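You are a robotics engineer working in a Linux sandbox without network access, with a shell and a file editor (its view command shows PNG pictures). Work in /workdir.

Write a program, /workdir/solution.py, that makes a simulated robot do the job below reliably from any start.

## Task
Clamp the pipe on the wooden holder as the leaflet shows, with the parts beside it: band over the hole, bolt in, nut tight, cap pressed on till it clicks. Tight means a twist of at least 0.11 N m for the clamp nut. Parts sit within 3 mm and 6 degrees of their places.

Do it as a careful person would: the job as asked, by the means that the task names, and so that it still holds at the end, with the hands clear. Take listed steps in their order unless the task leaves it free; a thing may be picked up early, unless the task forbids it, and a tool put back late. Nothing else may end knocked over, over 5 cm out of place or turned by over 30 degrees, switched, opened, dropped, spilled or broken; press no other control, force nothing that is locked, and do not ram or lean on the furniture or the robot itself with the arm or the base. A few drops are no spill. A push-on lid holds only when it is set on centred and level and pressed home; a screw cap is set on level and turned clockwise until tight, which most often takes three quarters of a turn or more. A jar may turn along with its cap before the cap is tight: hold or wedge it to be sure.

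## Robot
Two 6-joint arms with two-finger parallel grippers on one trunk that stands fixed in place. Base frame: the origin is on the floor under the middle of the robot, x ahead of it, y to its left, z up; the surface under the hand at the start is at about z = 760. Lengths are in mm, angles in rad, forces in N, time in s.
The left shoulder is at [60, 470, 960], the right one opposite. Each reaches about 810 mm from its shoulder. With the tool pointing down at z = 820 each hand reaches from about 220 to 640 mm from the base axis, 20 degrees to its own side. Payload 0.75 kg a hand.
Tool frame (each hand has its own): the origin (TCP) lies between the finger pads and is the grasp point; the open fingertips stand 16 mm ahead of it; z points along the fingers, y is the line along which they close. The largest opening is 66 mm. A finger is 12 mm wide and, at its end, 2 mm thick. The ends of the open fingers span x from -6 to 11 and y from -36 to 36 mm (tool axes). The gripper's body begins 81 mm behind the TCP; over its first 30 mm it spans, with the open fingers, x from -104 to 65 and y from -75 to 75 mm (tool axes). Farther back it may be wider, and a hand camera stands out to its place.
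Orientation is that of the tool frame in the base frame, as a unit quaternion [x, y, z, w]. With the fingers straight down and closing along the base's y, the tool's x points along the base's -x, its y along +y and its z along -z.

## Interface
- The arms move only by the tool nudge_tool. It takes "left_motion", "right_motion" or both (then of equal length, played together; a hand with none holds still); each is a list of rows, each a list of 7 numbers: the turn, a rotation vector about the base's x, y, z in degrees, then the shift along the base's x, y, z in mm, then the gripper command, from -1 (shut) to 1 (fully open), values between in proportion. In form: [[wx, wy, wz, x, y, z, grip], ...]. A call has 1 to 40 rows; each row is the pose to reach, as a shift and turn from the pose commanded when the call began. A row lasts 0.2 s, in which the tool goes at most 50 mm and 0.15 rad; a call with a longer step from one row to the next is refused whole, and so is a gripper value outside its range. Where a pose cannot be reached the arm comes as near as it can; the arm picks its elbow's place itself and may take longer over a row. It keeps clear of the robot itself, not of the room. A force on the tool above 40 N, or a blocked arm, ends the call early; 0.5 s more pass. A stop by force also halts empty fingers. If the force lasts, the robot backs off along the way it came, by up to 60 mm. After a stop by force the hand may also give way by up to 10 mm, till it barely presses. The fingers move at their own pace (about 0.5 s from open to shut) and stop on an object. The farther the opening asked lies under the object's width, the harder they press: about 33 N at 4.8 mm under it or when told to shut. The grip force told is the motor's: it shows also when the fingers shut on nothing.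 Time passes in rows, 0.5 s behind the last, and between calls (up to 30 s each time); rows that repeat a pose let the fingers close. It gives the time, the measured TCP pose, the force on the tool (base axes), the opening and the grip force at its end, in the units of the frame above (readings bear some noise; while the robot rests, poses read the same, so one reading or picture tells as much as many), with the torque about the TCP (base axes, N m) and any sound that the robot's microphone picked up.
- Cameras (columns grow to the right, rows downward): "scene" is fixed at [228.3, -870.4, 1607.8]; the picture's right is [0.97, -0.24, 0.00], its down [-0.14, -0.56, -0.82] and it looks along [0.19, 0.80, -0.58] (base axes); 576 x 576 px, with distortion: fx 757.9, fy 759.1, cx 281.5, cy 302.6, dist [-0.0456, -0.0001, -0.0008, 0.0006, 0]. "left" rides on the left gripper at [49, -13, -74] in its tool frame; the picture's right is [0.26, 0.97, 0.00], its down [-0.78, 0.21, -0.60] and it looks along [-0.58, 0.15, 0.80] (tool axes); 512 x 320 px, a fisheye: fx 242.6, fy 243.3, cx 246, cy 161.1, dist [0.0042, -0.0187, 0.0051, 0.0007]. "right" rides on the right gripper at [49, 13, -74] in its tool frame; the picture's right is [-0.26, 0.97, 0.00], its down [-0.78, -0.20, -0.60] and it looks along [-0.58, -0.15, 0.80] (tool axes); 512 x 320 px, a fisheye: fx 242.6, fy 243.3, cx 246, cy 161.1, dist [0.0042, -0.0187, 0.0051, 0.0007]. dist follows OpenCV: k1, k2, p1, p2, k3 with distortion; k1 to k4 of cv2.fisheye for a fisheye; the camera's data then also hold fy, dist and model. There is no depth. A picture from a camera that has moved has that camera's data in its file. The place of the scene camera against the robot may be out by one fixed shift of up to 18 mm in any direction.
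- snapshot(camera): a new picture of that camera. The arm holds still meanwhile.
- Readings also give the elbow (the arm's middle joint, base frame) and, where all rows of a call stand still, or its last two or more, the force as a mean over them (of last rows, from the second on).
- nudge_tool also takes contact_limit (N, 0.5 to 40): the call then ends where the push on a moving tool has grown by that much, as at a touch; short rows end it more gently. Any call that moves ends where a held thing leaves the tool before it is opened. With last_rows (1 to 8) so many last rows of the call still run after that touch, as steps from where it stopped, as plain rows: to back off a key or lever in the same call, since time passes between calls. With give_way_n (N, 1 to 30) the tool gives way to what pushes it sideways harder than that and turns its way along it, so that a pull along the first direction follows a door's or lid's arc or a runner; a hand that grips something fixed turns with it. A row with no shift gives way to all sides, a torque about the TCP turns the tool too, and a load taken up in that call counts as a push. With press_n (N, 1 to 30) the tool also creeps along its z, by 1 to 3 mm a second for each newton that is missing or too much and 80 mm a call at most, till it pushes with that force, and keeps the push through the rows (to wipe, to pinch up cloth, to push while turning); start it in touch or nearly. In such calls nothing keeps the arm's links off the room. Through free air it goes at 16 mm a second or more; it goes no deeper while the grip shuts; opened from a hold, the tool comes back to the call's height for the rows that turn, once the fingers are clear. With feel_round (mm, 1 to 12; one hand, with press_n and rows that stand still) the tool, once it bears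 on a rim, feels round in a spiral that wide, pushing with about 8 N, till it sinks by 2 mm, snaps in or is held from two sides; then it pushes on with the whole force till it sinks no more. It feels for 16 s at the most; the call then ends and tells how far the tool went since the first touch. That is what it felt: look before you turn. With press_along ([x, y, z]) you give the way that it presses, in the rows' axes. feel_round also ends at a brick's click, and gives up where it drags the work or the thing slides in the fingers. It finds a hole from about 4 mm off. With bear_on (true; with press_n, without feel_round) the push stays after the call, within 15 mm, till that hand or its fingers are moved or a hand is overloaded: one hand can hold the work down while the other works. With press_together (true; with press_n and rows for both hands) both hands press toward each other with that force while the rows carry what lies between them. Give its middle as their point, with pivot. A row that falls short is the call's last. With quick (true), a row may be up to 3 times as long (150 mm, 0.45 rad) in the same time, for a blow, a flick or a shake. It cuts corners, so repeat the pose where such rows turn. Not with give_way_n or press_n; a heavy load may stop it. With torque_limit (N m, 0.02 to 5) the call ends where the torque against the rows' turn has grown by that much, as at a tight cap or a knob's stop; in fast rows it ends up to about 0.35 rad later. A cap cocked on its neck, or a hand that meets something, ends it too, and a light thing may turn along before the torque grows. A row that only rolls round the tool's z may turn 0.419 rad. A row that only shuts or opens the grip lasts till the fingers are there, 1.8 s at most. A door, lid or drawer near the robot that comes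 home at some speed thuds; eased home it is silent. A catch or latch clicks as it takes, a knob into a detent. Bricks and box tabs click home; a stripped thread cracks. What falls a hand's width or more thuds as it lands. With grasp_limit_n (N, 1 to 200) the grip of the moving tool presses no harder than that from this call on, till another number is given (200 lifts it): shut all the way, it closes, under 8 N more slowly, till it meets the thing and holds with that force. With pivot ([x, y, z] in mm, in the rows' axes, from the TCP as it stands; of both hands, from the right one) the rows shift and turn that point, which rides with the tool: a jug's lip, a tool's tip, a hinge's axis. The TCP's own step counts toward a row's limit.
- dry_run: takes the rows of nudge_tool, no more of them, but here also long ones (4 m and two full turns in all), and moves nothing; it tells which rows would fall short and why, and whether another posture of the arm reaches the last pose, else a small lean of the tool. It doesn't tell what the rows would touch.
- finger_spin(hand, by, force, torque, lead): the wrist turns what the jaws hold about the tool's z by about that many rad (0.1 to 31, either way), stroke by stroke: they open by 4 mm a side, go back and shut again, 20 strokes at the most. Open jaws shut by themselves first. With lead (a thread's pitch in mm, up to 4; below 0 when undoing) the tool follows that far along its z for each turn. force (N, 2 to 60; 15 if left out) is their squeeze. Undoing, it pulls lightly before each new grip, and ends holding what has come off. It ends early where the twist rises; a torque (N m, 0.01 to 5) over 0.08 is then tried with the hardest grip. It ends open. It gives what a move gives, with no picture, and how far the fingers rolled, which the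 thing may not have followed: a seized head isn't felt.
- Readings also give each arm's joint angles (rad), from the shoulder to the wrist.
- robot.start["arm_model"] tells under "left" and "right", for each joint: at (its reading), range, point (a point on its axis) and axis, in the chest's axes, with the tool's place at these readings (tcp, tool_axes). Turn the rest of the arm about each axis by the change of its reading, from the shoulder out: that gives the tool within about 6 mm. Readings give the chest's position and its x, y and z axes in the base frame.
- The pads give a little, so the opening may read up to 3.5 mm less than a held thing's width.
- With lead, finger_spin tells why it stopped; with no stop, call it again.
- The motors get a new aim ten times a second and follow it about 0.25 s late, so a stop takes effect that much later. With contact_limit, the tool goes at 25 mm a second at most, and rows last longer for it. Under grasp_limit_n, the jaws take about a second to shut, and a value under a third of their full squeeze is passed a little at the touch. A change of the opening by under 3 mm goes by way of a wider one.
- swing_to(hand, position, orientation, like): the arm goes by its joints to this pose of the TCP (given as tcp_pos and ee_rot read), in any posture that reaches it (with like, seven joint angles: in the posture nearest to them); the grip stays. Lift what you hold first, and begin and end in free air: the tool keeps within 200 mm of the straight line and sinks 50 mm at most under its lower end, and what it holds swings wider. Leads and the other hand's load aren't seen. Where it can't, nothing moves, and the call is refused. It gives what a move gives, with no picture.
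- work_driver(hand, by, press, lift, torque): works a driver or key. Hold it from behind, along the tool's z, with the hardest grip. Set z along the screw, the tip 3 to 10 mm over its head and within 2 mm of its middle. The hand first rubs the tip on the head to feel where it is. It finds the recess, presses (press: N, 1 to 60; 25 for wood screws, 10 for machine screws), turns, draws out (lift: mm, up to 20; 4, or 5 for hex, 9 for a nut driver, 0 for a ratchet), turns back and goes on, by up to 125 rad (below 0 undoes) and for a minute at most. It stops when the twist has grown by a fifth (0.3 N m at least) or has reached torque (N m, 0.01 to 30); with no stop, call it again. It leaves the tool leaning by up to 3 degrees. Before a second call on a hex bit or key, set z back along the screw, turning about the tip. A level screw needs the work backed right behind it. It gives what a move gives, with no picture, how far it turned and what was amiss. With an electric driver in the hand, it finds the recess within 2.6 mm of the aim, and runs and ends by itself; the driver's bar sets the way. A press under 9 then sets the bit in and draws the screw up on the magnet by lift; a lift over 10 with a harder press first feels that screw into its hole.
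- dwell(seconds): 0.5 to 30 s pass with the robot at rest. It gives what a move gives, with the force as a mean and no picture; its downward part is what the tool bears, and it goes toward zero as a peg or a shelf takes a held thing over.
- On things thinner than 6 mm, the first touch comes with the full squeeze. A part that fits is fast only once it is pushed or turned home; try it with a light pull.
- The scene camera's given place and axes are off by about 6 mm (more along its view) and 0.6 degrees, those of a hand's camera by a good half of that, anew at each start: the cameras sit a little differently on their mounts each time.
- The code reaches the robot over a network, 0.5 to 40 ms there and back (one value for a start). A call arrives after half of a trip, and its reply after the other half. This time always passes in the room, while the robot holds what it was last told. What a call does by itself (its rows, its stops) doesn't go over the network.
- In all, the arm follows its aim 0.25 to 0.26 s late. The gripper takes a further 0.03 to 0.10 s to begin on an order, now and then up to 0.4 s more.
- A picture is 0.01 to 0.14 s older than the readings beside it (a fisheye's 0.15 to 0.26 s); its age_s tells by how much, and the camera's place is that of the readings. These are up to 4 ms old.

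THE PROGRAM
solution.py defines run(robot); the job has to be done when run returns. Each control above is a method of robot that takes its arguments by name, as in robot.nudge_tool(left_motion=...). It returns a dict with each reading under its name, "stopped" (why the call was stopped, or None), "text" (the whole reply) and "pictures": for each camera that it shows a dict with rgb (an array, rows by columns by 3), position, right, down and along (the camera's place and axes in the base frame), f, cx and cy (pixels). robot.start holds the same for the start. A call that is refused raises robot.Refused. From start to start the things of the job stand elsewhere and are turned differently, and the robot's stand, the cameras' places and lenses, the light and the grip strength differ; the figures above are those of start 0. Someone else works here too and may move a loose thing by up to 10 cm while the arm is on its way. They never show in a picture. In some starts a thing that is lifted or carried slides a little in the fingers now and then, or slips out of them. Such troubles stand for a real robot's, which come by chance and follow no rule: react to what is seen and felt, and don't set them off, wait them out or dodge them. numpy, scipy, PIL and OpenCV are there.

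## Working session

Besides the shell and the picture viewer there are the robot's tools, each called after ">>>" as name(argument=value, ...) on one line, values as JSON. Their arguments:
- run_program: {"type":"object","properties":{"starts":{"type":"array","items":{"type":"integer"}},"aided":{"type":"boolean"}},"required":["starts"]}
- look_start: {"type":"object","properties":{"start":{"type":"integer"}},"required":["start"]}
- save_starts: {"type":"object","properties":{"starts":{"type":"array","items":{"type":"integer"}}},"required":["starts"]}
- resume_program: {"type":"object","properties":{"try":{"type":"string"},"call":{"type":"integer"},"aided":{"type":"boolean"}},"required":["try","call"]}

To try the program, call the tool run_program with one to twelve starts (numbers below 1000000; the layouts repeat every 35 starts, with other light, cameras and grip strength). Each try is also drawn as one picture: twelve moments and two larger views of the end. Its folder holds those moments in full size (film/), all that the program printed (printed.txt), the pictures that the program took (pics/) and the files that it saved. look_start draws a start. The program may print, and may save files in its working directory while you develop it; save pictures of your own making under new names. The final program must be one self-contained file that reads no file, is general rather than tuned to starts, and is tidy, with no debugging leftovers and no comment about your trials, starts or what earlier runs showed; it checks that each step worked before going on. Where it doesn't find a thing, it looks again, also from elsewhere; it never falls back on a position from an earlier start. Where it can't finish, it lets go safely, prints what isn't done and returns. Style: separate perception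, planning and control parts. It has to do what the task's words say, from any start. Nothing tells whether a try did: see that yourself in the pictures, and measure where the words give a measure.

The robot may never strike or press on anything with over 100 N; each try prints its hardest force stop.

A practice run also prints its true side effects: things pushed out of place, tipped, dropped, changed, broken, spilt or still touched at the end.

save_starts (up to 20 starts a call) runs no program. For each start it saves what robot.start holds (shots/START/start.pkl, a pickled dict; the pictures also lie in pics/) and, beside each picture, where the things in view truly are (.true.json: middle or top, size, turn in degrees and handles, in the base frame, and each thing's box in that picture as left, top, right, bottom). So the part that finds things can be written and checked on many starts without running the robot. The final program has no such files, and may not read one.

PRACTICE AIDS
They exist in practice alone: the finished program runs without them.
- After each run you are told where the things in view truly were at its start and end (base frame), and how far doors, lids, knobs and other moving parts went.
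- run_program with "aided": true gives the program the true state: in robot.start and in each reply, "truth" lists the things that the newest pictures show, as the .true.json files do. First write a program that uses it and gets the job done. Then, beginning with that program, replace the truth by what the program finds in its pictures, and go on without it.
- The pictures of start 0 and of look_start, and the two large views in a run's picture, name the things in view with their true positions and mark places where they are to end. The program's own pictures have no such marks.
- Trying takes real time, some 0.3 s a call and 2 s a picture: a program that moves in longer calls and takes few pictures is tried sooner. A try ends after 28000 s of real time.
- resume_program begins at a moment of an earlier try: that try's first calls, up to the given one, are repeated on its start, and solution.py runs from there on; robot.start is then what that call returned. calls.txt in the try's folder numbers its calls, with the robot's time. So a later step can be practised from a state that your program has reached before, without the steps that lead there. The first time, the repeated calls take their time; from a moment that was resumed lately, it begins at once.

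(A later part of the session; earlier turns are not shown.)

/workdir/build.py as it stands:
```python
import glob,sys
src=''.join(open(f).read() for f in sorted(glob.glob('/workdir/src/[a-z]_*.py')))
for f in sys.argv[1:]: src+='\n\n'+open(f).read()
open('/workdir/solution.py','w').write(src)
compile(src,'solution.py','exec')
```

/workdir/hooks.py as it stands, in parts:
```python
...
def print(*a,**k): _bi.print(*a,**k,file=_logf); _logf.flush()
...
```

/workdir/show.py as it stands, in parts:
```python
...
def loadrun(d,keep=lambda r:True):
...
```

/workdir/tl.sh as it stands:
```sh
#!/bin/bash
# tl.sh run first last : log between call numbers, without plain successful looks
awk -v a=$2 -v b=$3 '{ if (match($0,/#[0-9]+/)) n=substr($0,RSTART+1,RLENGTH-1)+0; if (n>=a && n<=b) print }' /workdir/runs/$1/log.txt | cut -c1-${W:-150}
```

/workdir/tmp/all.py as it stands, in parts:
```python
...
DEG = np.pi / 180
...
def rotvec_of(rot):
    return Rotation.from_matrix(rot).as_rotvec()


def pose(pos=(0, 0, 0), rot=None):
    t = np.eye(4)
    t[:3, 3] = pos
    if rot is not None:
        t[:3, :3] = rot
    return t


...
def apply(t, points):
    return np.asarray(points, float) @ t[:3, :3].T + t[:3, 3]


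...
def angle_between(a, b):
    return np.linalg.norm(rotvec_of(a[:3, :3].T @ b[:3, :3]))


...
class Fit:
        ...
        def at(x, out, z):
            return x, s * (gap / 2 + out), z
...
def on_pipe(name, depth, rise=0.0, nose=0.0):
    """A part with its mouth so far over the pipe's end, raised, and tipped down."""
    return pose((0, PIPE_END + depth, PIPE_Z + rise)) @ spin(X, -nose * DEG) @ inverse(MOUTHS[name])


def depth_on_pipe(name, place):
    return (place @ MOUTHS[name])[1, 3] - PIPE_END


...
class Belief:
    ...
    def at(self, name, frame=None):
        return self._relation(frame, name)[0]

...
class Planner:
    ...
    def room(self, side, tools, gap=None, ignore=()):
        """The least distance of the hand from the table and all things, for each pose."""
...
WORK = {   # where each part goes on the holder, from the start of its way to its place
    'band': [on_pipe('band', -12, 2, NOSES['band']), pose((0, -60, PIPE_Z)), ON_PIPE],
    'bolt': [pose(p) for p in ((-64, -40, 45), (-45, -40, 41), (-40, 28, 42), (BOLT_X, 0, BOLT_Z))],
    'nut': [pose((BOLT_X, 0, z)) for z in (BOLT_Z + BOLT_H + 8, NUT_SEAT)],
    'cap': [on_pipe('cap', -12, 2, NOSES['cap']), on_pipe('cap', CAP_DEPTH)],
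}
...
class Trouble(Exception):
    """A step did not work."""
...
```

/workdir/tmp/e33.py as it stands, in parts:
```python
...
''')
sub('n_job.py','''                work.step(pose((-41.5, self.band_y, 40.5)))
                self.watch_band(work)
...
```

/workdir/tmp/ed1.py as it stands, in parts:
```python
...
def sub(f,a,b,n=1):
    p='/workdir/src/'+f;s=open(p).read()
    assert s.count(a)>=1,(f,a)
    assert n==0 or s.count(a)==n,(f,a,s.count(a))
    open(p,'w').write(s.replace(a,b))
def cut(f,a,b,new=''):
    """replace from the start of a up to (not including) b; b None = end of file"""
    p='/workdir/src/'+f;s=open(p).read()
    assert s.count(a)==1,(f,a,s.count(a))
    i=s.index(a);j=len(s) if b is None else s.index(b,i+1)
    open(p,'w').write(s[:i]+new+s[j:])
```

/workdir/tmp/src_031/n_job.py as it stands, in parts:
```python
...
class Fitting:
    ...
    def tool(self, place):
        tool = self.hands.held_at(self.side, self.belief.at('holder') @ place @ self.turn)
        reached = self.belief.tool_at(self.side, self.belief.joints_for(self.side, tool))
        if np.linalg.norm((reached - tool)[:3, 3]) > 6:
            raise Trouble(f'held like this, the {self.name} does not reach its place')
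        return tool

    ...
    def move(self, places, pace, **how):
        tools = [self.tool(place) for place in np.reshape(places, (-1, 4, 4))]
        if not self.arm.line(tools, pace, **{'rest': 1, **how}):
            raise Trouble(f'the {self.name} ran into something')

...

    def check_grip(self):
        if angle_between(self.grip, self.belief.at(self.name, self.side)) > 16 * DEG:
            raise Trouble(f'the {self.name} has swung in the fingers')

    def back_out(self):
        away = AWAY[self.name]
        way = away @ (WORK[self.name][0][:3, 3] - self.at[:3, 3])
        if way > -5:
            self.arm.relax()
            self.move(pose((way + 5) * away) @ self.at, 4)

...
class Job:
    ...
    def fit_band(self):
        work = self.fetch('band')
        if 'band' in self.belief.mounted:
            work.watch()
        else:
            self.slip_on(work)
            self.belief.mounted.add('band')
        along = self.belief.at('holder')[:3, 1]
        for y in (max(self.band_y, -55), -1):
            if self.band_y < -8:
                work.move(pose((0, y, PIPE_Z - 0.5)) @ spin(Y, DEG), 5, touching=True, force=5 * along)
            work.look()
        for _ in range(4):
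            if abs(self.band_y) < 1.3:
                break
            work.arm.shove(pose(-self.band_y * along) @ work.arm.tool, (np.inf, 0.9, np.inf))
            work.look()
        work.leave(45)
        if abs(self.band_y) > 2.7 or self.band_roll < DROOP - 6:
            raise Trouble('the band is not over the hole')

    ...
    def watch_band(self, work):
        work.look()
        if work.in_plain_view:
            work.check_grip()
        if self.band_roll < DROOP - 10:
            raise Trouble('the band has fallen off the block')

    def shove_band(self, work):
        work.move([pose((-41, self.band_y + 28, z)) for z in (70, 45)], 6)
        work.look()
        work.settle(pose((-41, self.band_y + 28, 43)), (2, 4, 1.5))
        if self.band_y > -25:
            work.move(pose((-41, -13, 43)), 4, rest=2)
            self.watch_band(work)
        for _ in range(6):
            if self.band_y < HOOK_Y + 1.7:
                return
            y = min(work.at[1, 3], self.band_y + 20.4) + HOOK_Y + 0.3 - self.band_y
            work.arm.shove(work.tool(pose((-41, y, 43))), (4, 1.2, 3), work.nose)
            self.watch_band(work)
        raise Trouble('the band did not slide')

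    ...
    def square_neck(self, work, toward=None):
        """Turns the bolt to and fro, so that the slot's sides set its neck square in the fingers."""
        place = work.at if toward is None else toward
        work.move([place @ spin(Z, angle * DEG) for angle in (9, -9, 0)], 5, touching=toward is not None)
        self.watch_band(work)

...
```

```bash
cd /workdir && cat > tmp/s7.py <<'EOF'
from show import *
R=loadrun('runs/'+sys.argv[1],lambda r:r['no'] in list(map(int,sys.argv[3].split(','))));n=sys.argv[2]
MID=dict(band=(-16,0,0),bolt=(0,0,15),nut=(0,0,4.15),cap=(0,0,13.5))
for r in R:
    f=r['fits'][n];at=r['after'].at(r['side']+' camera','holder')@f['at']
    print(r['no'],r['side'],'%.2f'%f['support'],at[:3,3].round(1),(rotvec_of(at[:3,:3])/DEG).round(1),'E',(apply(at,MID[n])-(r['truth'][n]['centre']-r['H'])).round(1),r['truth'][n]['tilt'])
EOF
./py tmp/s7.py 031_start152 band 79,80,82,83,86,87; sed -n '/^def contrast/,/^class Fit/p' src/b_fit.py; W=150 ./tl.sh 031_start154 300 356 | grep -v "^LOCATE\|^INSPECT" | head -60
```

```text
79 right 0.35 [  -0.9 -133.5   60.5] [-16.9  -0.4  -0.3] E [-0.6 -0.7  1.4] 18
80 left 0.24 [  -0.2 -133.9   60.4] [-16.1   1.3  -0.1] E [ 0.1 -1.2  1.8] 18
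82 right 0.34 [  -1.  -126.6   62.5] [-15.1  -0.9  -0.4] E [-0.7  0.2  1.2] 15
83 left 0.20 [   0.6 -126.3   62.4] [-15.1   1.3   0.1] E [0.9 0.4 1.7] 15
86 right 0.35 [  -0.3 -103.9   50.6] [ 2.7 -0.4 -0.5] E [-0.  -0.   1.5] 8
87 left 0.23 [  -0.6 -104.8   50.4] [1.6 2.2 0.3] E [-0.3 -1.2  2. ] 8
def contrast(size, lighter, greyer, kind):
    """How well a change of the features from inside to outside suits an edge's kind."""
    if kind == PALE:
        return np.maximum(0.6 * size - 0.9 * greyer, 0)
    if kind == DARK:
        return size * (lighter > 0)
    return size


class Fit:
  #300 l cap ok 0.73 n54 d0.3/0 (-151.6 -230.7 0.3) t0 y56 E(0.6 -1.0 0.8) T t0 y133
  #301 step l (1.5 -0.4 1.1)(-1.2 -0.3 -0.0) F(1 2 2) tip(-152.2 -234.1 11.9)
  #302 settle l True n1 q2 1.18 (0.6 -0.9 0.6)(-0.7 -0.6 0.0) F(4 -4 -1)
  #303 set_gap l 31.9 f 28.3
  #305 l cap ok 0.60 n23 d0.8/1 (-151.2 -231.5 36.1) t0 y56 E(0.0 -0.9 -0.4) T t1 y133 slip(-1 -1 -0 1 -0 -0)
PUT_DOWN left #305 t735
  #307 l cap ok 0.61 n22 d0.2/0 (-151.7 12.8 40.1) t89 y90 E(1.5 -0.0 0.4) T t88 y180 slip(-1 -1 0 -1 -0 -0)
  #308 line l (-2.3 -0.2 -2.0)(-0.7 0.1 -0.2) F(-6 6 3) tip(-152.6 4.1 17.2)
  #309 line l (-1.1 0.1 2.2)(-0.1 0.1 0.2) F(-0 0 8) tip(-153.7 4.2 12.6)
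  #316 l cap ok 0.42 n89 d3.1/0 (-155.7 15.0 16.7) t90 y90 E(1.6 0.2 -0.3) T t90 y-180
  #316 inspect 1.23
  #316 plan cap ('left', 2, False)
PICK left cap #316 t766
  #319 l cap ok 0.44 n90 d1.6/0 (-155.9 14.5 16.7) t90 y-90 E(1.4 -0.3 -0.3) T t90 y-180
  #321 l cap ok 0.46 n89 d0.9/0 (-155.7 14.8 16.7) t90 y-90 E(1.6 0.0 -0.3) T t90 y-180
  #324 l cap ok 0.42 n89 d0.3/0 (-155.7 14.9 16.7) t90 y-90 E(1.6 0.1 -0.3) T t90 y-180
  #325 step l (-1.3 0.8 -0.6)(0.7 0.5 -0.2) F(-4 3 3) tip(-157.0 -0.8 8.8)
  #327 settle l True n2 q2 1.90 (-0.2 1.6 0.4)(0.9 0.2 0.2) F(-2 2 1)
  #328 set_gap l 32.1 f 27.8
  #330 l cap ok 0.43 n64 d1.1/1 (-156.8 15.8 52.1) t92 y-90 E(1.5 0.0 -0.3) T t91 y-179 slip(-0 -1 0 -0 1 0)
SLIP_ON  #330 t782
  #332 l cap NO 0.15 n66 d0.0/0 (-0.6 -96.2 55.6) t72 y-75 E(-0.3 1.7 5.8) T t88 y-175 slip(-0 -1 0 -0 1 0)
  #332 l cap ok 0.48 n49 d2.8/18 (0.0 -98.3 53.8) t89 y-70 E(1.6 -1.0 0.2) T t88 y-175 slip(2 -1 2 -1 19 -0)
  #334 l cap ok 0.39 n63 d0.0/1 (-0.5 -97.0 52.3) t89 y-71 E(1.0 -0.8 0.6) T t88 y-175 slip(2 -1 2 -1 19 -0)
  #335 r cap ok 0.51 n59 d0.4/0 (-0.6 -97.1 52.3) t89 y-71 E(0.9 -0.8 0.6) T t88 y-175 slip(2 -1 2 -1 19 -0)
  #336 line l (0.1 -0.0 -0.4)(0.5 -0.2 -0.4) F(9 -6 -4) tip(1.2 -103.2 58.4)
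  #337 l cap ok 0.36 n42 d0.2/1 (1.2 -87.9 54.5) t72 y-75 E(1.6 0.0 0.8) T t71 y-180 slip(2 -1 2 -1 19 -0)
  #338 r cap ok 0.47 n60 d0.6/0 (1.2 -88.2 54.3) t72 y-75 E(1.5 -0.3 0.5) T t71 y-180 slip(2 -1 2 -1 19 -0)
Setback: the cap has swung in the fingers.
FREE_HANDS  #338 t809
BACK_OUT  #338 t809
  #340 line l (-1.1 1.0 -0.2)(0.3 -0.1 -0.1) F(-8 6 2) tip(0.4 -108.9 57.7)
LAY_ASIDE left #340 t812
PUT_DOWN left #340 t812
  #343 l cap ok 0.44 n63 d0.4/1 (-164.3 -292.2 41.2) t90 y-45 E(0.7 0.7 -0.9) T t89 y-121 slip(2 -1 2 -1 19 -0)
  #344 line l (-0.7 0.6 0.3)(0.3 0.4 -0.3) F(2 -2 2) tip(-152.1 -299.0 23.0)
  #345 line l (-1.5 0.2 1.6)(0.2 0.3 -0.5) F(-6 12 4) tip(-153.6 -298.8 15.1)
TAKE_STOCK cap #349 t847
  #352 l band ok 0.42 n153 d0.5/2 (0.1 -1.1 49.4) r-1.5 y-0 E(1.4 -0.3 -1.0) T t0 y0
  #352 l bolt NO 0.18 n18 d0.0/0 (-33.8 -1.1 38.0) t0 y0 E(1.5 -0.4 0.0) T t0 y-7
  #352 l nut ok 0.22 n68 d0.2/1 (-34.5 -1.0 56.9) t0 y19 E(0.8 -0.3 0.0) T t0 y200
  #354 l band ok 0.40 n190 d0.6/1 (0.1 -0.5 49.4) r-0.8 y-0 E(1.4 0.3 -0.8) T t0 y0
  #354 l bolt ok 0.26 n31 d0.3/0 (-34.1 -0.4 37.8) t0 y-0 E(1.1 0.2 -0.2) T t0 y-7
  #354 l nut ok 0.21 n68 d0.3/4 (-34.4 -0.6 56.8) t0 y14 E(0.9 0.0 -0.0) T t0 y200
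  #356 l band ok 0.29 n191 d0.5/1 (0.1 -1.2 49.4) r-1.1 y0 E(1.4 -0.6 -0.9) T t0 y0
  #356 l bolt ok 0.18 n27 d0.3/0 (-34.0 -0.9 38.0) t0 y-0 E(1.3 -0.1 -0.0) T t0 y-7
  #356 l nut NO 0.14 n68 d0.0/0 (-33.8 -1.1 64.8) t0 y20 E(1.5 -0.4 8.0) T t0 y200
  #356 review {'band': np.True_, 'bolt': np.True_, 'nut': np.False_}
FIT_CAP  #356 t859
```

```bash
cd /workdir && W=135 ./tl.sh 031_start153 150 238 | grep -v "^LOCATE\|^INSPECT" | sed -n '/^HOOK/,$p' | head -90
```

```text
HOOK_BAND  #183 t378
  #184 line l (0.1 -1.2 1.2)(-0.1 0.1 -0.3) F(10 -11 -2) tip(-65.7 -12.0 72.8)
  #185 line l (-0.8 0.3 0.4)(-0.0 0.1 -0.1) F(-4 5 1) tip(-61.7 -39.2 56.8)
  #186 l band ok 0.31 n42 d0.4/1 (-0.0 -38.1 49.3) r-4.1 y0 E(1.3 -0.4 0.1) T t5 y0
  #187 r band ok 0.37 n241 d0.2/1 (-0.0 -37.9 49.3) r-5.5 y0 E(1.4 -0.3 -0.2) T t5 y0
  #186 l bolt ok 0.40 n33 d1.1/1 (-62.0 -38.6 29.5) t1 y-0 E(0.1 0.0 0.5) T t6 y-100 slip(3 1 -2 1 -1 0)
  #187 r bolt NO 0.21 n56 d0.0/0 (-62.0 -38.6 29.5) t1 y-0 E(0.1 0.0 0.5) T t6 y-100 slip(3 1 -2 1 -1 0)
  #190 settle l True n3 q2 1.02 (-2.0 -0.5 1.0)(0.1 -0.6 -0.2) F(1 0 -2)
  #191 step l (-1.0 0.6 1.4)(-1.8 -0.5 -0.5) F(-0 0 -1) tip(-50.9 -37.9 57.7)
  #192 l band ok 0.44 n30 d0.3/1 (0.0 -38.2 49.3) r-3.8 y0 E(1.3 -0.5 0.2) T t5 y0
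  #193 r band ok 0.32 n219 d0.1/1 (0.0 -38.2 49.3) r-3.2 y0 E(1.3 -0.5 0.5) T t5 y0
  #192 l bolt ok 0.40 n35 d0.5/1 (-50.8 -38.5 30.2) t2 y-0 E(1.2 -0.6 1.2) T t4 y-100 slip(3 0 -2 1 -1 0)
  #193 r bolt ok 0.35 n56 d1.1/0 (-50.5 -38.6 29.1) t1 y-0 E(1.5 -0.7 0.1) T t4 y-100 slip(3 0 -3 1 -1 0)
  #194 step l (-0.4 0.8 -0.0)(-1.0 -0.9 -0.3) F(-5 7 -3) tip(-49.4 -37.5 68.8)
  #195 l band ok 0.31 n40 d0.2/1 (0.0 -38.2 49.3) r6.1 y-0 E(1.4 -0.5 0.0) T t5 y0
  #196 r band ok 0.38 n210 d0.2/1 (0.1 -38.2 49.4) r7.0 y-0 E(1.5 -0.5 0.4) T t5 y0
  #195 l bolt ok 0.39 n36 d0.2/1 (-48.7 -37.7 40.3) t2 y-0 E(1.1 0.3 -0.7) T t3 y-101 slip(3 0 -3 0 -2 0)
  #196 r bolt ok 0.30 n51 d0.6/0 (-48.6 -37.7 39.8) t2 y-0 E(1.2 0.2 -1.2) T t3 y-101 slip(3 0 -3 0 -2 0)
  #197 step l (-2.4 0.0 0.5)(-1.2 -3.2 -0.2) F(5 -7 -0) tip(-43.3 -38.2 69.8)
  #198 l band ok 0.24 n53 d0.4/1 (0.1 -38.6 49.4) r8.8 y-0 E(1.6 0.1 0.8) T t6 y0
  #199 r band ok 0.34 n210 d0.2/0 (0.1 -38.6 49.5) r9.2 y-0 E(1.6 0.1 1.0) T t6 y0
  #198 l bolt NO 0.21 n32 d0.0/0 (-42.7 -38.8 41.1) t3 y-0 E(2.8 -0.8 -0.9) T t2 y-101 slip(3 -0 -3 0 -2 0)
  #199 r bolt NO 0.21 n50 d0.0/0 (-42.7 -38.8 41.1) t3 y-0 E(2.8 -0.8 -0.9) T t2 y-101 slip(3 -0 -3 0 -2 0)
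CARRY_BAND  #199 t405
  #200 line l (-2.1 -2.2 0.7)(-0.1 0.1 -0.5) F(10 -13 -2) tip(-44.3 -3.4 71.0)
  #201 l band ok 0.23 n50 d0.3/1 (0.1 -4.5 49.4) r8.1 y-0 E(1.5 0.2 0.6) T t6 y0
  #202 r band ok 0.33 n207 d0.1/0 (0.1 -4.5 49.3) r7.7 y-0 E(1.5 0.2 0.5) T t6 y0
  #201 l bolt NO 0.17 n38 d0.0/0 (-44.5 -3.6 42.0) t0 y-1 E(3.8 0.2 0.0) T t9 y-101 slip(3 -0 -3 0 -2 0)
  #202 r bolt ok 0.30 n53 d0.6/1 (-45.1 -3.5 41.8) t1 y-1 E(3.3 0.1 -0.2) T t9 y-101 slip(2 -0 -3 1 -2 0)
  #204 settle l True n2 q2 1.12 (-1.1 -0.1 0.5)(0.8 0.5 -0.2) F(-3 5 -1)
  #205 l band ok 0.25 n47 d0.3/0 (0.1 -0.3 49.4) r5.4 y-0 E(1.4 0.4 -0.1) T t4 y0
  #206 r band ok 0.33 n202 d0.2/0 (0.1 -0.3 49.5) r5.2 y-0 E(1.5 0.4 -0.1) T t4 y0
  #205 l bolt NO 0.14 n38 d0.0/0 (-46.3 1.3 39.9) t1 y-0 E(3.1 -0.2 -1.1) T t9 y-101 slip(2 -0 -4 0 -2 0)
  #206 r bolt ok 0.28 n52 d1.1/0 (-46.8 1.6 40.8) t1 y-0 E(2.7 0.1 -0.2) T t9 y-101 slip(2 0 -3 0 -2 0)
  #209 settle l True n3 q2 1.13 (-0.5 -1.0 -0.8)(0.5 0.5 -0.2) F(6 -7 1)
  #210 l band ok 0.31 n45 d0.4/1 (0.1 -0.7 49.4) r5.7 y-0 E(1.4 0.1 -0.0) T t4 y0
  #211 r band ok 0.33 n207 d0.2/0 (0.1 -0.7 49.5) r5.9 y-0 E(1.5 0.1 0.2) T t4 y0
  #210 l bolt NO 0.17 n39 d0.0/0 (-47.5 1.0 38.5) t1 y-0 E(2.9 0.5 0.5) T t10 y-101 slip(2 -0 -3 0 -2 0)
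  #211 r bolt ok 0.27 n50 d0.6/0 (-48.0 1.1 38.8) t1 y-0 E(2.4 0.6 0.8) T t10 y-101 slip(2 0 -3 1 -2 0)
SEAT_BOLT  #211 t425
  #212 step l (-2.2 -0.9 0.1)(0.5 -0.8 -0.2) F(2 -1 -0) tip(-40.7 0.7 67.7)
SQUARE_NECK  #212 t428
  #213 line l (0.3 0.2 0.2)(-0.0 0.1 -0.1) F(-8 11 0) tip(-40.4 0.9 67.9)
  #214 l band ok 0.24 n65 d0.3/0 (0.0 0.6 49.3) r5.1 y-0 E(1.4 0.3 0.8) T t3 y0
  #215 r band ok 0.35 n215 d0.1/1 (0.1 0.6 49.4) r4.1 y-0 E(1.5 0.3 0.5) T t3 y0
  #214 l bolt NO 0.12 n33 d0.0/0 (-42.0 1.2 39.6) t1 y-0 E(3.1 -0.2 0.6) T t10 y-96 slip(2 -0 -3 0 -2 0)
  #215 r bolt ok 0.26 n49 d0.4/1 (-42.4 1.3 39.7) t1 y-0 E(3.0 -0.2 0.7) T t10 y-96 slip(1 0 -2 1 -1 0)
  #216 step l (-2.1 -1.4 0.7)(0.2 -0.6 -0.1) F(0 -0 -3) tip(-36.8 0.2 68.0)
  #217 step l (-4.0 -1.7 0.7)(-0.8 0.1 -0.7) F(-2 -0 -1) tip(-35.2 -0.1 67.6)
  #218 step l (-0.7 -0.9 1.1)(-0.6 0.1 -0.5) F(-5 5 1) tip(-35.0 0.7 66.6)
LEAVE  #218 t444
  #222 l band ok 0.36 n149 d0.5/1 (0.1 0.8 49.4) r-0.9 y-0 E(1.4 0.5 -0.9) T t0 y0
  #223 r band ok 0.34 n214 d0.3/0 (0.1 0.8 49.5) r-0.7 y-0 E(1.4 0.6 -0.7) T t0 y0
  #227 l band ok 0.35 n192 d0.7/1 (0.2 0.5 49.4) r-0.9 y-0 E(1.5 0.2 -0.8) T t0 y0
  #227 l bolt ok 0.26 n61 d0.4/0 (-45.5 0.8 37.9) t0 y-0 E(1.8 -0.4 -0.1) T t0 y-97
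  #229 l band ok 0.39 n184 d0.8/1 (0.2 1.2 49.4) r-1.3 y-0 E(1.5 0.9 -0.9) T t0 y0
  #229 l bolt ok 0.29 n64 d0.3/0 (-45.5 1.3 37.9) t0 y-0 E(1.7 -0.0 -0.1) T t0 y-97
  #231 l band ok 0.30 n183 d0.5/2 (0.1 0.3 49.4) r-1.8 y0 E(1.4 -0.1 -1.2) T t0 y0
  #231 l bolt ok 0.21 n57 d0.5/0 (-45.9 0.7 37.8) t0 y-0 E(1.3 -0.5 -0.2) T t0 y-97
  #231 review {'band': np.True_, 'bolt': np.True_}
Setback: the bolt is not home.
FREE_HANDS  #231 t470
TAKE_STOCK bolt #232 t475
  #234 l band ok 0.33 n191 d0.3/1 (0.1 0.3 49.4) r-0.9 y-0 E(1.4 0.0 -0.9) T t0 y0
  #234 l bolt ok 0.25 n61 d0.3/0 (-45.5 0.6 37.9) t0 y-0 E(1.8 -0.6 -0.1) T t0 y-97
  #236 l band ok 0.38 n184 d0.7/2 (0.2 1.1 49.4) r-1.6 y0 E(1.5 0.8 -1.0) T t0 y0
  #236 l bolt ok 0.28 n64 d0.3/0 (-45.5 1.2 37.9) t0 y-0 E(1.7 -0.1 -0.1) T t0 y-97
  #238 l band ok 0.30 n192 d0.5/2 (0.1 0.3 49.4) r-1.8 y0 E(1.4 -0.1 -1.1) T t0 y0
  #238 l bolt ok 0.20 n57 d0.7/0 (-45.8 0.7 38.0) t0 y-0 E(1.6 -0.5 0.0) T t0 y-97
  #238 review {'band': np.True_, 'bolt': np.True_}
FIT_BOLT  #238 t487
  #238 plan bolt ('left', 1, False)
PICK left bolt #238 t488
```

```bash
cd /workdir && for s in 142 146 155 148; do echo "== $s"; awk '/^FIT_NUT/{on=1} /^FIT_CAP/{on=0} on' runs/031_start$s/log.txt | awk '/ settle /{ns++; split($0,a," n"); n+=a[2]+0; if($4=="False") f++; q=$7} / roll /{r++} /^CENTRE/{c++} / push /{p++} / step /{st++} END{print "settles",ns,"steps",n,"false",f,"rolls",r,"strokes",c,"pushes",p,"steps",st,"q2",q}'; done; W=135 ./tl.sh 031_start155 500 560 | grep -v " band \| holder"; grep -h " push (6\| push (5" runs/031*/log.txt | wc -l
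```

```text
== 142
settles 73 steps 150 false  rolls 77 strokes 35 pushes 1 steps 43 q2 0.81
== 146
settles 35 steps 91 false 1 rolls 160 strokes 16 pushes  steps 22 q2 0.90
== 155
settles 68 steps 333 false 7 rolls 76 strokes 35 pushes 2 steps 81 q2 0.79
== 148
settles 24 steps 68 false  rolls 57 strokes 9 pushes  steps 13 q2 1.02
  #500 roll 60 True q5 0.621 lag -0 M 0.10 gap 13.2 tip(-34.6 -8.3 65.3) F(-3 1 0)
  #502 l nut ok 0.28 n68 d0.7/1 (-34.2 -3.8 62.1) t1 y41 E(1.1 -0.1 -0.7) T t0 y-20
  #504 settle l True n1 q2 0.83 (-0.3 -0.5 1.4)(-0.2 -2.1 -0.0) F(-3 3 -0)
  #505 roll -60 True q5 -0.527 lag -16 M -0.06 gap 24.4 tip(-31.6 -6.7 66.9) F(-2 3 -0)
  #513 settle l True n8 q2 0.85 (1.3 -1.7 -1.2)(-2.2 -1.1 -0.5) F(2 -3 0)
  #514 set_gap l 13.3 f 32.8
CENTRE  #514 t867
  #515 step l (-0.4 -4.9 -0.0)(0.5 -0.3 -0.3) F(-1 0 1) tip(-29.3 -7.3 63.4)
  #516 step l (-0.9 -6.9 -0.1)(1.2 -0.9 -0.4) F(7 -9 1) tip(-29.3 -6.3 63.4)
  #517 roll 58 True q5 0.630 lag -1 M 0.10 gap 13.2 tip(-34.1 -11.9 63.7) F(4 -6 1)
  #519 l nut ok 0.31 n68 d0.1/1 (-34.2 -6.3 62.4) t0 y41 E(1.1 0.4 0.5) T t0 y-79
  #523 settle l True n3 q2 0.80 (1.4 -2.0 0.4)(-1.8 -0.3 -0.4) F(-7 8 -1)
  #524 roll -60 True q5 -0.511 lag -18 M -0.05 gap 24.4 tip(-29.5 -11.9 65.0) F(6 -6 0)
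  #534 settle l False n10 q2 0.81 (1.4 -2.4 -0.8)(-1.4 -1.5 -0.6) F(4 -5 0)
  #535 set_gap l 13.5 f 33.1
CENTRE  #535 t891
  #536 step l (-0.5 -6.5 -0.4)(1.2 -0.6 -0.2) F(6 -9 2) tip(-29.7 -8.9 63.2)
  #537 step l (-1.0 -5.7 -0.1)(2.7 -1.3 -0.3) F(-0 -0 0) tip(-29.8 -5.0 63.5)
  #538 roll 59 True q5 0.621 lag 0 M 0.09 gap 13.4 tip(-34.0 -10.6 63.3) F(3 -4 2)
  #540 l nut ok 0.29 n68 d0.4/1 (-34.2 -4.5 61.8) t0 y41 E(1.1 0.2 -0.0) T t0 y220
  #543 settle l True n2 q2 0.81 (0.8 -0.1 -0.9)(-1.0 -0.3 -0.2) F(-10 10 -0)
  #544 roll -60 True q5 -0.503 lag -13 M -0.09 gap 24.4 tip(-30.9 -8.8 63.5) F(-4 5 1)
  #553 settle l True n9 q2 0.81 (1.0 -1.8 -0.7)(-1.0 -1.4 -0.3) F(-1 1 -1)
  #554 set_gap l 13.4 f 33.1
CENTRE  #554 t928
  #555 step l (0.3 -4.0 -0.2)(0.7 -0.5 -0.3) F(2 -2 0) tip(-29.7 -6.0 63.8)
  #556 roll 58 True q5 0.627 lag -2 M 0.08 gap 13.3 tip(-34.0 -11.2 63.9) F(-2 0 -0)
  #558 l nut ok 0.30 n68 d0.3/1 (-34.2 -5.3 62.0) t0 y41 E(1.1 0.4 0.2) T t0 y160
3
```

```bash
cd /workdir/tmp && cat > e34.py <<'EOF'
from ed1 import *
sub('n_job.py','''                self.watch_band(work)
                if work.at[0, 3] <= -45:
                    self.square_neck(work, pose(1.5 * Y) @ inside)
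''','''                self.square_neck(work, pose(Y) @ inside)
''')
cut('n_job.py','    def check_grip(self):','    def back_out(','''    def check_grip(self):
        """A part that has swung in the fingers will do only where the hand has room to lean."""
        if angle_between(self.grip, self.belief.at(self.name, self.side)) < 16 * DEG:
            return
        tools = [self.tool(place) for place in WORK[self.name]]
        if self.name == 'bolt' or self.hands.planner.room(self.side, tools).min() < 3:
            raise Trouble(f'the {self.name} has swung in the fingers')

''')
sub('n_job.py','''        along = self.belief.at('holder')[:3, 1]
        for y in (max(self.band_y, -55), -1):
''','''        for nose in (0, 4, -4, 8):   # a band that is only just on the pipe jams unless it is in line
            if depth_on_pipe('band', work.at) < 22:
                work.move(on_pipe('band', 27, 0, nose), 2, touching=True)
        along = self.belief.at('holder')[:3, 1]
        for y in (max(self.band_y, -55), -1):
''')
EOF
python3 e34.py; cd ..; python3 build.py hooks.py; python3 lint.py | grep -v "unknown attribute"
```

```text
unused globals ['run']
unused methods []
unused attrs []
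lines 2909 longest 119
```

>>> run_program(starts=[152,156,157,158,159,161,162,163,164,165], aided=true)

```text
start 152: the program ran to its end; ended at 894 s after 484 calls; force stops 0; side effects: none; picture: runs/032_start152/film.png
truly, at the start (base frame, mm): steel band clamp middle [453.0, -127.0, 773.0], turned -118.0 degrees; short carriage bolt middle [363.0, -140.0, 775.0], turned 133.0 degrees; clamp nut middle [392.0, -3.0, 764.0], turned -109.0 degrees; white end cap middle [504.0, -221.0, 773.0], turned 3.0 degrees; tall socket middle [394.0, 65.0, 792.0], turned -120.0 degrees; clamp leaflet middle [681.0, 61.0, 854.0], turned -88.0 degrees; spare repair clamp sprung half middle [426.0, -631.0, 990.0], turned to 16.4 degrees (shut 0.0, open 60.0); spare repair clamp middle [420.0, -632.0, 965.0], turned -80.0 degrees
truly, at the end (base frame, mm): steel band clamp middle [500.0, 60.0, 810.0], turned -90.0 degrees; short carriage bolt middle [482.0, 60.0, 813.0], turned 83.0 degrees; clamp nut middle [482.0, 60.0, 821.0], turned -84.0 degrees; white end cap middle [516.0, -14.0, 810.0], turned -180.0 degrees; spare repair clamp sprung half middle [426.0, -631.0, 990.0], turned to 16.4 degrees (shut 0.0, open 60.0); spare repair clamp middle [420.0, -632.0, 965.0], turned -80.0 degrees; tall socket middle [394.0, 65.0, 792.0], turned -120.0 degrees
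truly, parts that move: spare repair clamp sprung half turns from 0 (shut) to 60 (open) degrees: 16.4 at the start, 16.4 to 16.4 on the way, 16.4 at the end

start 156: the program ran to its end; ended at 751 s after 383 calls; force stops 0; side effects: none; picture: runs/032_start156/film.png
truly, at the start (base frame, mm): steel band clamp middle [534.0, -140.0, 773.0], turned -89.0 degrees; short carriage bolt middle [360.0, -34.0, 775.0], turned 21.0 degrees; clamp nut middle [371.0, 192.0, 764.0], turned -122.0 degrees; white end cap middle [410.0, -91.0, 773.0], turned 21.0 degrees; tall socket middle [445.0, 257.0, 792.0], turned -56.0 degrees; clamp leaflet middle [704.0, 105.0, 854.0], turned -105.0 degrees; spare repair clamp sprung half middle [426.0, -581.0, 990.0], turned to 16.4 degrees (shut 0.0, open 60.0); spare repair clamp middle [420.0, -582.0, 965.0], turned -80.0 degrees
truly, at the end (base frame, mm): steel band clamp middle [500.0, 109.0, 810.0], turned -90.0 degrees; short carriage bolt middle [482.0, 109.0, 813.0], turned 84.0 degrees; clamp nut middle [482.0, 109.0, 821.0], turned -129.0 degrees; white end cap middle [516.0, 36.0, 810.0], turned 0.0 degrees; spare repair clamp sprung half middle [426.0, -581.0, 990.0], turned to 16.4 degrees (shut 0.0, open 60.0); spare repair clamp middle [420.0, -582.0, 965.0], turned -80.0 degrees; tall socket middle [445.0, 257.0, 792.0], turned -56.0 degrees; carriage bolt middle [389.0, -697.0, 968.0], turned 120.0 degrees; steel parts dish middle [620.0, -590.0, 981.0], turned -90.0 degrees
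truly, parts that move: spare repair clamp sprung half turns from 0 (shut) to 60 (open) degrees: 16.4 at the start, 16.4 to 16.4 on the way, 16.4 at the end; hose connector release collar slides from 0 (shut) to 4 (open) mm: -0 at the start, -0 to -0 on the way, -0 at the end; red supply valve lever turns from 0 (shut) to 90 (open) degrees: 0 at the start, 0 to 0 on the way, 0 at the end

start 157: the program ran to its end; ended at 822 s after 439 calls; force stops 0; side effects: none; picture: runs/032_start157/film.png
truly, at the start (base frame, mm): steel band clamp middle [585.0, -127.0, 773.0], turned -113.0 degrees; short carriage bolt middle [444.0, 85.0, 775.0], turned 140.0 degrees; clamp nut middle [400.0, 117.0, 764.0], turned 134.0 degrees; white end cap middle [462.0, -104.0, 773.0], turned 12.0 degrees; tall socket middle [394.0, 59.0, 792.0], turned -78.0 degrees; clamp leaflet middle [634.0, 127.0, 854.0], turned -90.0 degrees
truly, at the end (base frame, mm): steel band clamp middle [500.0, 60.0, 810.0], turned -90.0 degrees; short carriage bolt middle [482.0, 60.0, 813.0], turned 84.0 degrees; clamp nut middle [482.0, 60.0, 821.0], turned 154.0 degrees; white end cap middle [516.0, -14.0, 810.0], turned 180.0 degrees; spare repair clamp sprung half middle [426.0, -631.0, 990.0], turned to 16.4 degrees (shut 0.0, open 60.0); spare repair clamp middle [420.0, -632.0, 965.0], turned -80.0 degrees; tall socket middle [394.0, 59.0, 792.0], turned -78.0 degrees; carriage bolt middle [389.0, -747.0, 968.0], turned 120.0 degrees
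truly, parts that move: spare repair clamp sprung half turns from 0 (shut) to 60 (open) degrees: 16.4 at the start, 16.4 to 16.4 on the way, 16.4 at the end; blue bleed cock turns from 0 (shut) to 90 (open) degrees: 0 at the start, 0 to 0 on the way, 0 at the end; hose connector release collar slides from 0 (shut) to 4 (open) mm: -0 at the start, -0 to -0 on the way, -0 at the end

start 158: the program ran to its end; ended at 838 s after 437 calls; force stops 0; side effects: none; picture: runs/032_start158/film.png
truly, at the start (base frame, mm): steel band clamp middle [499.0, -80.0, 773.0], turned -83.0 degrees; short carriage bolt middle [349.0, -6.0, 775.0], turned 117.0 degrees; clamp nut middle [306.0, 113.0, 764.0], turned -154.0 degrees; white end cap middle [324.0, -121.0, 773.0], turned -113.0 degrees; tall socket middle [378.0, 126.0, 792.0], turned -72.0 degrees; clamp leaflet middle [629.0, 31.0, 854.0], turned -90.0 degrees
truly, at the end (base frame, mm): steel band clamp middle [450.0, 110.0, 810.0], turned -90.0 degrees; short carriage bolt middle [432.0, 110.0, 813.0], turned 173.0 degrees; clamp nut middle [432.0, 110.0, 821.0], turned 158.0 degrees; white end cap middle [466.0, 36.0, 810.0], turned 0.0 degrees; spare repair clamp middle [370.0, -582.0, 965.0], turned -80.0 degrees; tall socket middle [378.0, 126.0, 792.0], turned -70.0 degrees; carriage bolt middle [340.0, -697.0, 968.0], turned 120.0 degrees; 3/8 inch hex nut middle [338.0, -694.0, 968.0], turned 120.0 degrees; steel parts dish middle [570.0, -590.0, 981.0], turned -90.0 degrees
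truly, parts that move: spare repair clamp sprung half turns from 0 (shut) to 60 (open) degrees: 16.4 at the start, 16.4 to 16.4 on the way, 16.4 at the end

start 159: the program ran to its end; ended at 1075 s after 793 calls; force stops 0; side effects: none; picture: runs/032_start159/film.png
truly, at the start (base frame, mm): steel band clamp middle [521.0, -134.0, 773.0], turned -117.0 degrees; short carriage bolt middle [325.0, -129.0, 775.0], turned -105.0 degrees; clamp nut middle [416.0, -112.0, 764.0], turned -139.0 degrees; white end cap middle [316.0, -70.0, 773.0], turned -15.0 degrees; tall socket middle [331.0, 5.0, 792.0], turned -80.0 degrees; clamp leaflet middle [636.0, 112.0, 854.0], turned -78.0 degrees; spare repair clamp sprung half middle [376.0, -681.0, 990.0], turned to 16.4 degrees (shut 0.0, open 60.0)
truly, at the end (base frame, mm): steel band clamp middle [450.0, 11.0, 810.0], turned -90.0 degrees; short carriage bolt middle [432.0, 11.0, 813.0], turned -96.0 degrees; clamp nut middle [432.0, 11.0, 821.0], turned 173.0 degrees; white end cap middle [466.0, -64.0, 810.0], turned -180.0 degrees; spare repair clamp sprung half middle [376.0, -681.0, 990.0], turned to 16.4 degrees (shut 0.0, open 60.0); spare repair clamp middle [370.0, -682.0, 965.0], turned -80.0 degrees; tall socket middle [331.0, 5.0, 792.0], turned -80.0 degrees
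truly, parts that move: spare repair clamp sprung half turns from 0 (shut) to 60 (open) degrees: 16.4 at the start, 16.4 to 16.4 on the way, 16.4 at the end; blue bleed cock turns from 0 (shut) to 90 (open) degrees: 0 at the start, 0 to 0 on the way, 0 at the end

start 161: the program ran to its end; ended at 720 s after 407 calls; force stops 0; side effects: none; picture: runs/032_start161/film.png
truly, at the start (base frame, mm): steel band clamp middle [534.0, -123.0, 773.0], turned -60.0 degrees; short carriage bolt middle [434.0, -33.0, 775.0], turned -152.0 degrees; clamp nut middle [423.0, -89.0, 764.0], turned -126.0 degrees; white end cap middle [377.0, -246.0, 773.0], turned 26.0 degrees; tall socket middle [394.0, 15.0, 792.0], turned -85.0 degrees; clamp leaflet middle [639.0, 128.0, 854.0], turned -93.0 degrees
truly, at the end (base frame, mm): steel band clamp middle [500.0, 61.0, 810.0], turned -90.0 degrees; short carriage bolt middle [482.0, 61.0, 813.0], turned 173.0 degrees; clamp nut middle [482.0, 61.0, 821.0], turned 140.0 degrees; white end cap middle [516.0, -14.0, 810.0], turned 0.0 degrees; tall socket middle [394.0, 15.0, 792.0], turned -85.0 degrees; carriage bolt middle [390.0, -747.0, 968.0], turned 120.0 degrees
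truly, parts that move: spare repair clamp sprung half turns from 0 (shut) to 60 (open) degrees: 16.4 at the start, 16.4 to 16.4 on the way, 16.4 at the end; blue bleed cock turns from 0 (shut) to 90 (open) degrees: 0 at the start, 0 to 0 on the way, 0 at the end

start 162: the program ran to its end; ended at 746 s after 404 calls; force stops 0; side effects: none; picture: runs/032_start162/film.png
truly, at the start (base frame, mm): steel band clamp middle [582.0, -63.0, 773.0], turned -114.0 degrees; short carriage bolt middle [384.0, -29.0, 775.0], turned 55.0 degrees; clamp nut middle [429.0, 35.0, 764.0], turned -87.0 degrees; white end cap middle [476.0, 33.0, 773.0], turned -30.0 degrees; tall socket middle [393.0, 165.0, 792.0], turned -69.0 degrees; clamp leaflet middle [664.0, 186.0, 854.0], turned -85.0 degrees; spare repair clamp sprung half middle [426.0, -531.0, 990.0], turned to 16.4 degrees (shut 0.0, open 60.0); spare repair clamp middle [420.0, -532.0, 965.0], turned -80.0 degrees
truly, at the end (base frame, mm): steel band clamp middle [500.0, 160.0, 810.0], turned -90.0 degrees; short carriage bolt middle [482.0, 160.0, 813.0], turned 85.0 degrees; clamp nut middle [482.0, 160.0, 821.0], turned -126.0 degrees; white end cap middle [516.0, 86.0, 810.0], turned 180.0 degrees; spare repair clamp sprung half middle [426.0, -531.0, 990.0], turned to 16.4 degrees (shut 0.0, open 60.0); spare repair clamp middle [420.0, -532.0, 965.0], turned -80.0 degrees; tall socket middle [393.0, 165.0, 792.0], turned -69.0 degrees; carriage bolt middle [390.0, -647.0, 968.0], turned 120.0 degrees; steel parts dish middle [620.0, -540.0, 981.0], turned -90.0 degrees; small 7/16 inch socket middle [500.0, -680.0, 974.0], turned -90.0 degrees
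truly, parts that move: spare repair clamp sprung half turns from 0 (shut) to 60 (open) degrees: 16.4 at the start, 16.4 to 16.4 on the way, 16.4 at the end; blue bleed cock turns from 0 (shut) to 90 (open) degrees: 0 at the start, 0 to 0 on the way, 0 at the end

start 163: the program ran to its end; ended at 847 s after 480 calls; force stops 0; side effects: qc socket tipped; picture: runs/032_start163/film.png
truly, at the start (base frame, mm): steel band clamp middle [456.0, -101.0, 773.0], turned -87.0 degrees; short carriage bolt middle [367.0, -28.0, 775.0], turned -142.0 degrees; clamp nut middle [352.0, 138.0, 764.0], turned 145.0 degrees; white end cap middle [573.0, -155.0, 773.0], turned -39.0 degrees; tall socket middle [436.0, 15.0, 792.0], turned -61.0 degrees
truly, at the end (base frame, mm): steel band clamp middle [500.0, 59.0, 810.0], turned -90.0 degrees; short carriage bolt middle [482.0, 59.0, 813.0], turned -96.0 degrees; clamp nut middle [482.0, 59.0, 821.0], turned 100.0 degrees; white end cap middle [516.0, -14.0, 810.0], turned 180.0 degrees; carriage bolt middle [389.0, -747.0, 968.0], turned 120.0 degrees; clamp leaflet middle [653.0, 187.0, 854.0], turned -73.0 degrees; tall socket middle [419.0, 1.0, 770.0], turned -50.0 degrees
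truly, parts that move: spare repair clamp sprung half turns from 0 (shut) to 60 (open) degrees: 16.4 at the start, 16.4 to 16.4 on the way, 16.4 at the end; blue bleed cock turns from 0 (shut) to 90 (open) degrees: 0 at the start, 0 to 0 on the way, 0 at the end

start 164: the program ran to its end; ended at 1485 s after 902 calls; force stops 0; side effects: none; picture: runs/032_start164/film.png
truly, at the start (base frame, mm): steel band clamp middle [585.0, -77.0, 773.0], turned -67.0 degrees; short carriage bolt middle [417.0, -63.0, 775.0], turned -40.0 degrees; clamp nut middle [400.0, 31.0, 764.0], turned 145.0 degrees; white end cap middle [399.0, -121.0, 773.0], turned -81.0 degrees; tall socket middle [404.0, 246.0, 792.0], turned -105.0 degrees; clamp leaflet middle [683.0, 159.0, 854.0], turned -68.0 degrees; spare repair clamp sprung half middle [426.0, -581.0, 990.0], turned to 16.4 degrees (shut 0.0, open 60.0); spare repair clamp middle [420.0, -582.0, 965.0], turned -80.0 degrees
truly, at the end (base frame, mm): steel band clamp middle [500.0, 110.0, 810.0], turned -90.0 degrees; short carriage bolt middle [482.0, 110.0, 813.0], turned -6.0 degrees; clamp nut middle [482.0, 110.0, 821.0], turned 115.0 degrees; white end cap middle [516.0, 36.0, 810.0], turned 1.0 degrees; tall socket middle [404.0, 246.0, 792.0], turned -105.0 degrees; spare repair clamp sprung half middle [426.0, -581.0, 990.0], turned to 16.4 degrees (shut 0.0, open 60.0); spare repair clamp middle [420.0, -582.0, 965.0], turned -80.0 degrees; steel parts dish middle [620.0, -590.0, 981.0], turned -90.0 degrees
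truly, parts that move: spare repair clamp sprung half turns from 0 (shut) to 60 (open) degrees: 16.4 at the start, 16.4 to 16.4 on the way, 16.4 at the end; blue bleed cock turns from 0 (shut) to 90 (open) degrees: 0 at the start, 0 to 0 on the way, 0 at the end; red supply valve lever turns from 0 (shut) to 90 (open) degrees: 0 at the start, 0 to 0 on the way, 0 at the end

start 165: the program ran to its end; ended at 789 s after 423 calls; force stops 0; side effects: none; picture: runs/032_start165/film.png
truly, at the start (base frame, mm): steel band clamp middle [617.0, -82.0, 773.0], turned -95.0 degrees; short carriage bolt middle [433.0, 42.0, 775.0], turned -49.0 degrees; clamp nut middle [419.0, 207.0, 764.0], turned 74.0 degrees; white end cap middle [430.0, -40.0, 773.0], turned 104.0 degrees; tall socket middle [459.0, 220.0, 792.0], turned -104.0 degrees
truly, at the end (base frame, mm): steel band clamp middle [550.0, 159.0, 810.0], turned -90.0 degrees; short carriage bolt middle [532.0, 159.0, 813.0], turned -7.0 degrees; clamp nut middle [532.0, 159.0, 821.0], turned 169.0 degrees; white end cap middle [566.0, 86.0, 810.0], turned 0.0 degrees; spare repair clamp sprung half middle [476.0, -531.0, 990.0], turned to 16.4 degrees (shut 0.0, open 60.0); spare repair clamp middle [470.0, -532.0, 965.0], turned -80.0 degrees; tall socket middle [459.0, 220.0, 792.0], turned -104.0 degrees; carriage bolt middle [440.0, -647.0, 968.0], turned 120.0 degrees; steel parts dish middle [670.0, -540.0, 981.0], turned -90.0 degrees; small 7/16 inch socket middle [550.0, -680.0, 974.0], turned -90.0 degrees
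truly, parts that move: spare repair clamp sprung half turns from 0 (shut) to 60 (open) degrees: 16.4 at the start, 16.4 to 16.4 on the way, 16.4 at the end; blue bleed cock turns from 0 (shut) to 90 (open) degrees: 0 at the start, 0 to 0 on the way, 0 at the end
```

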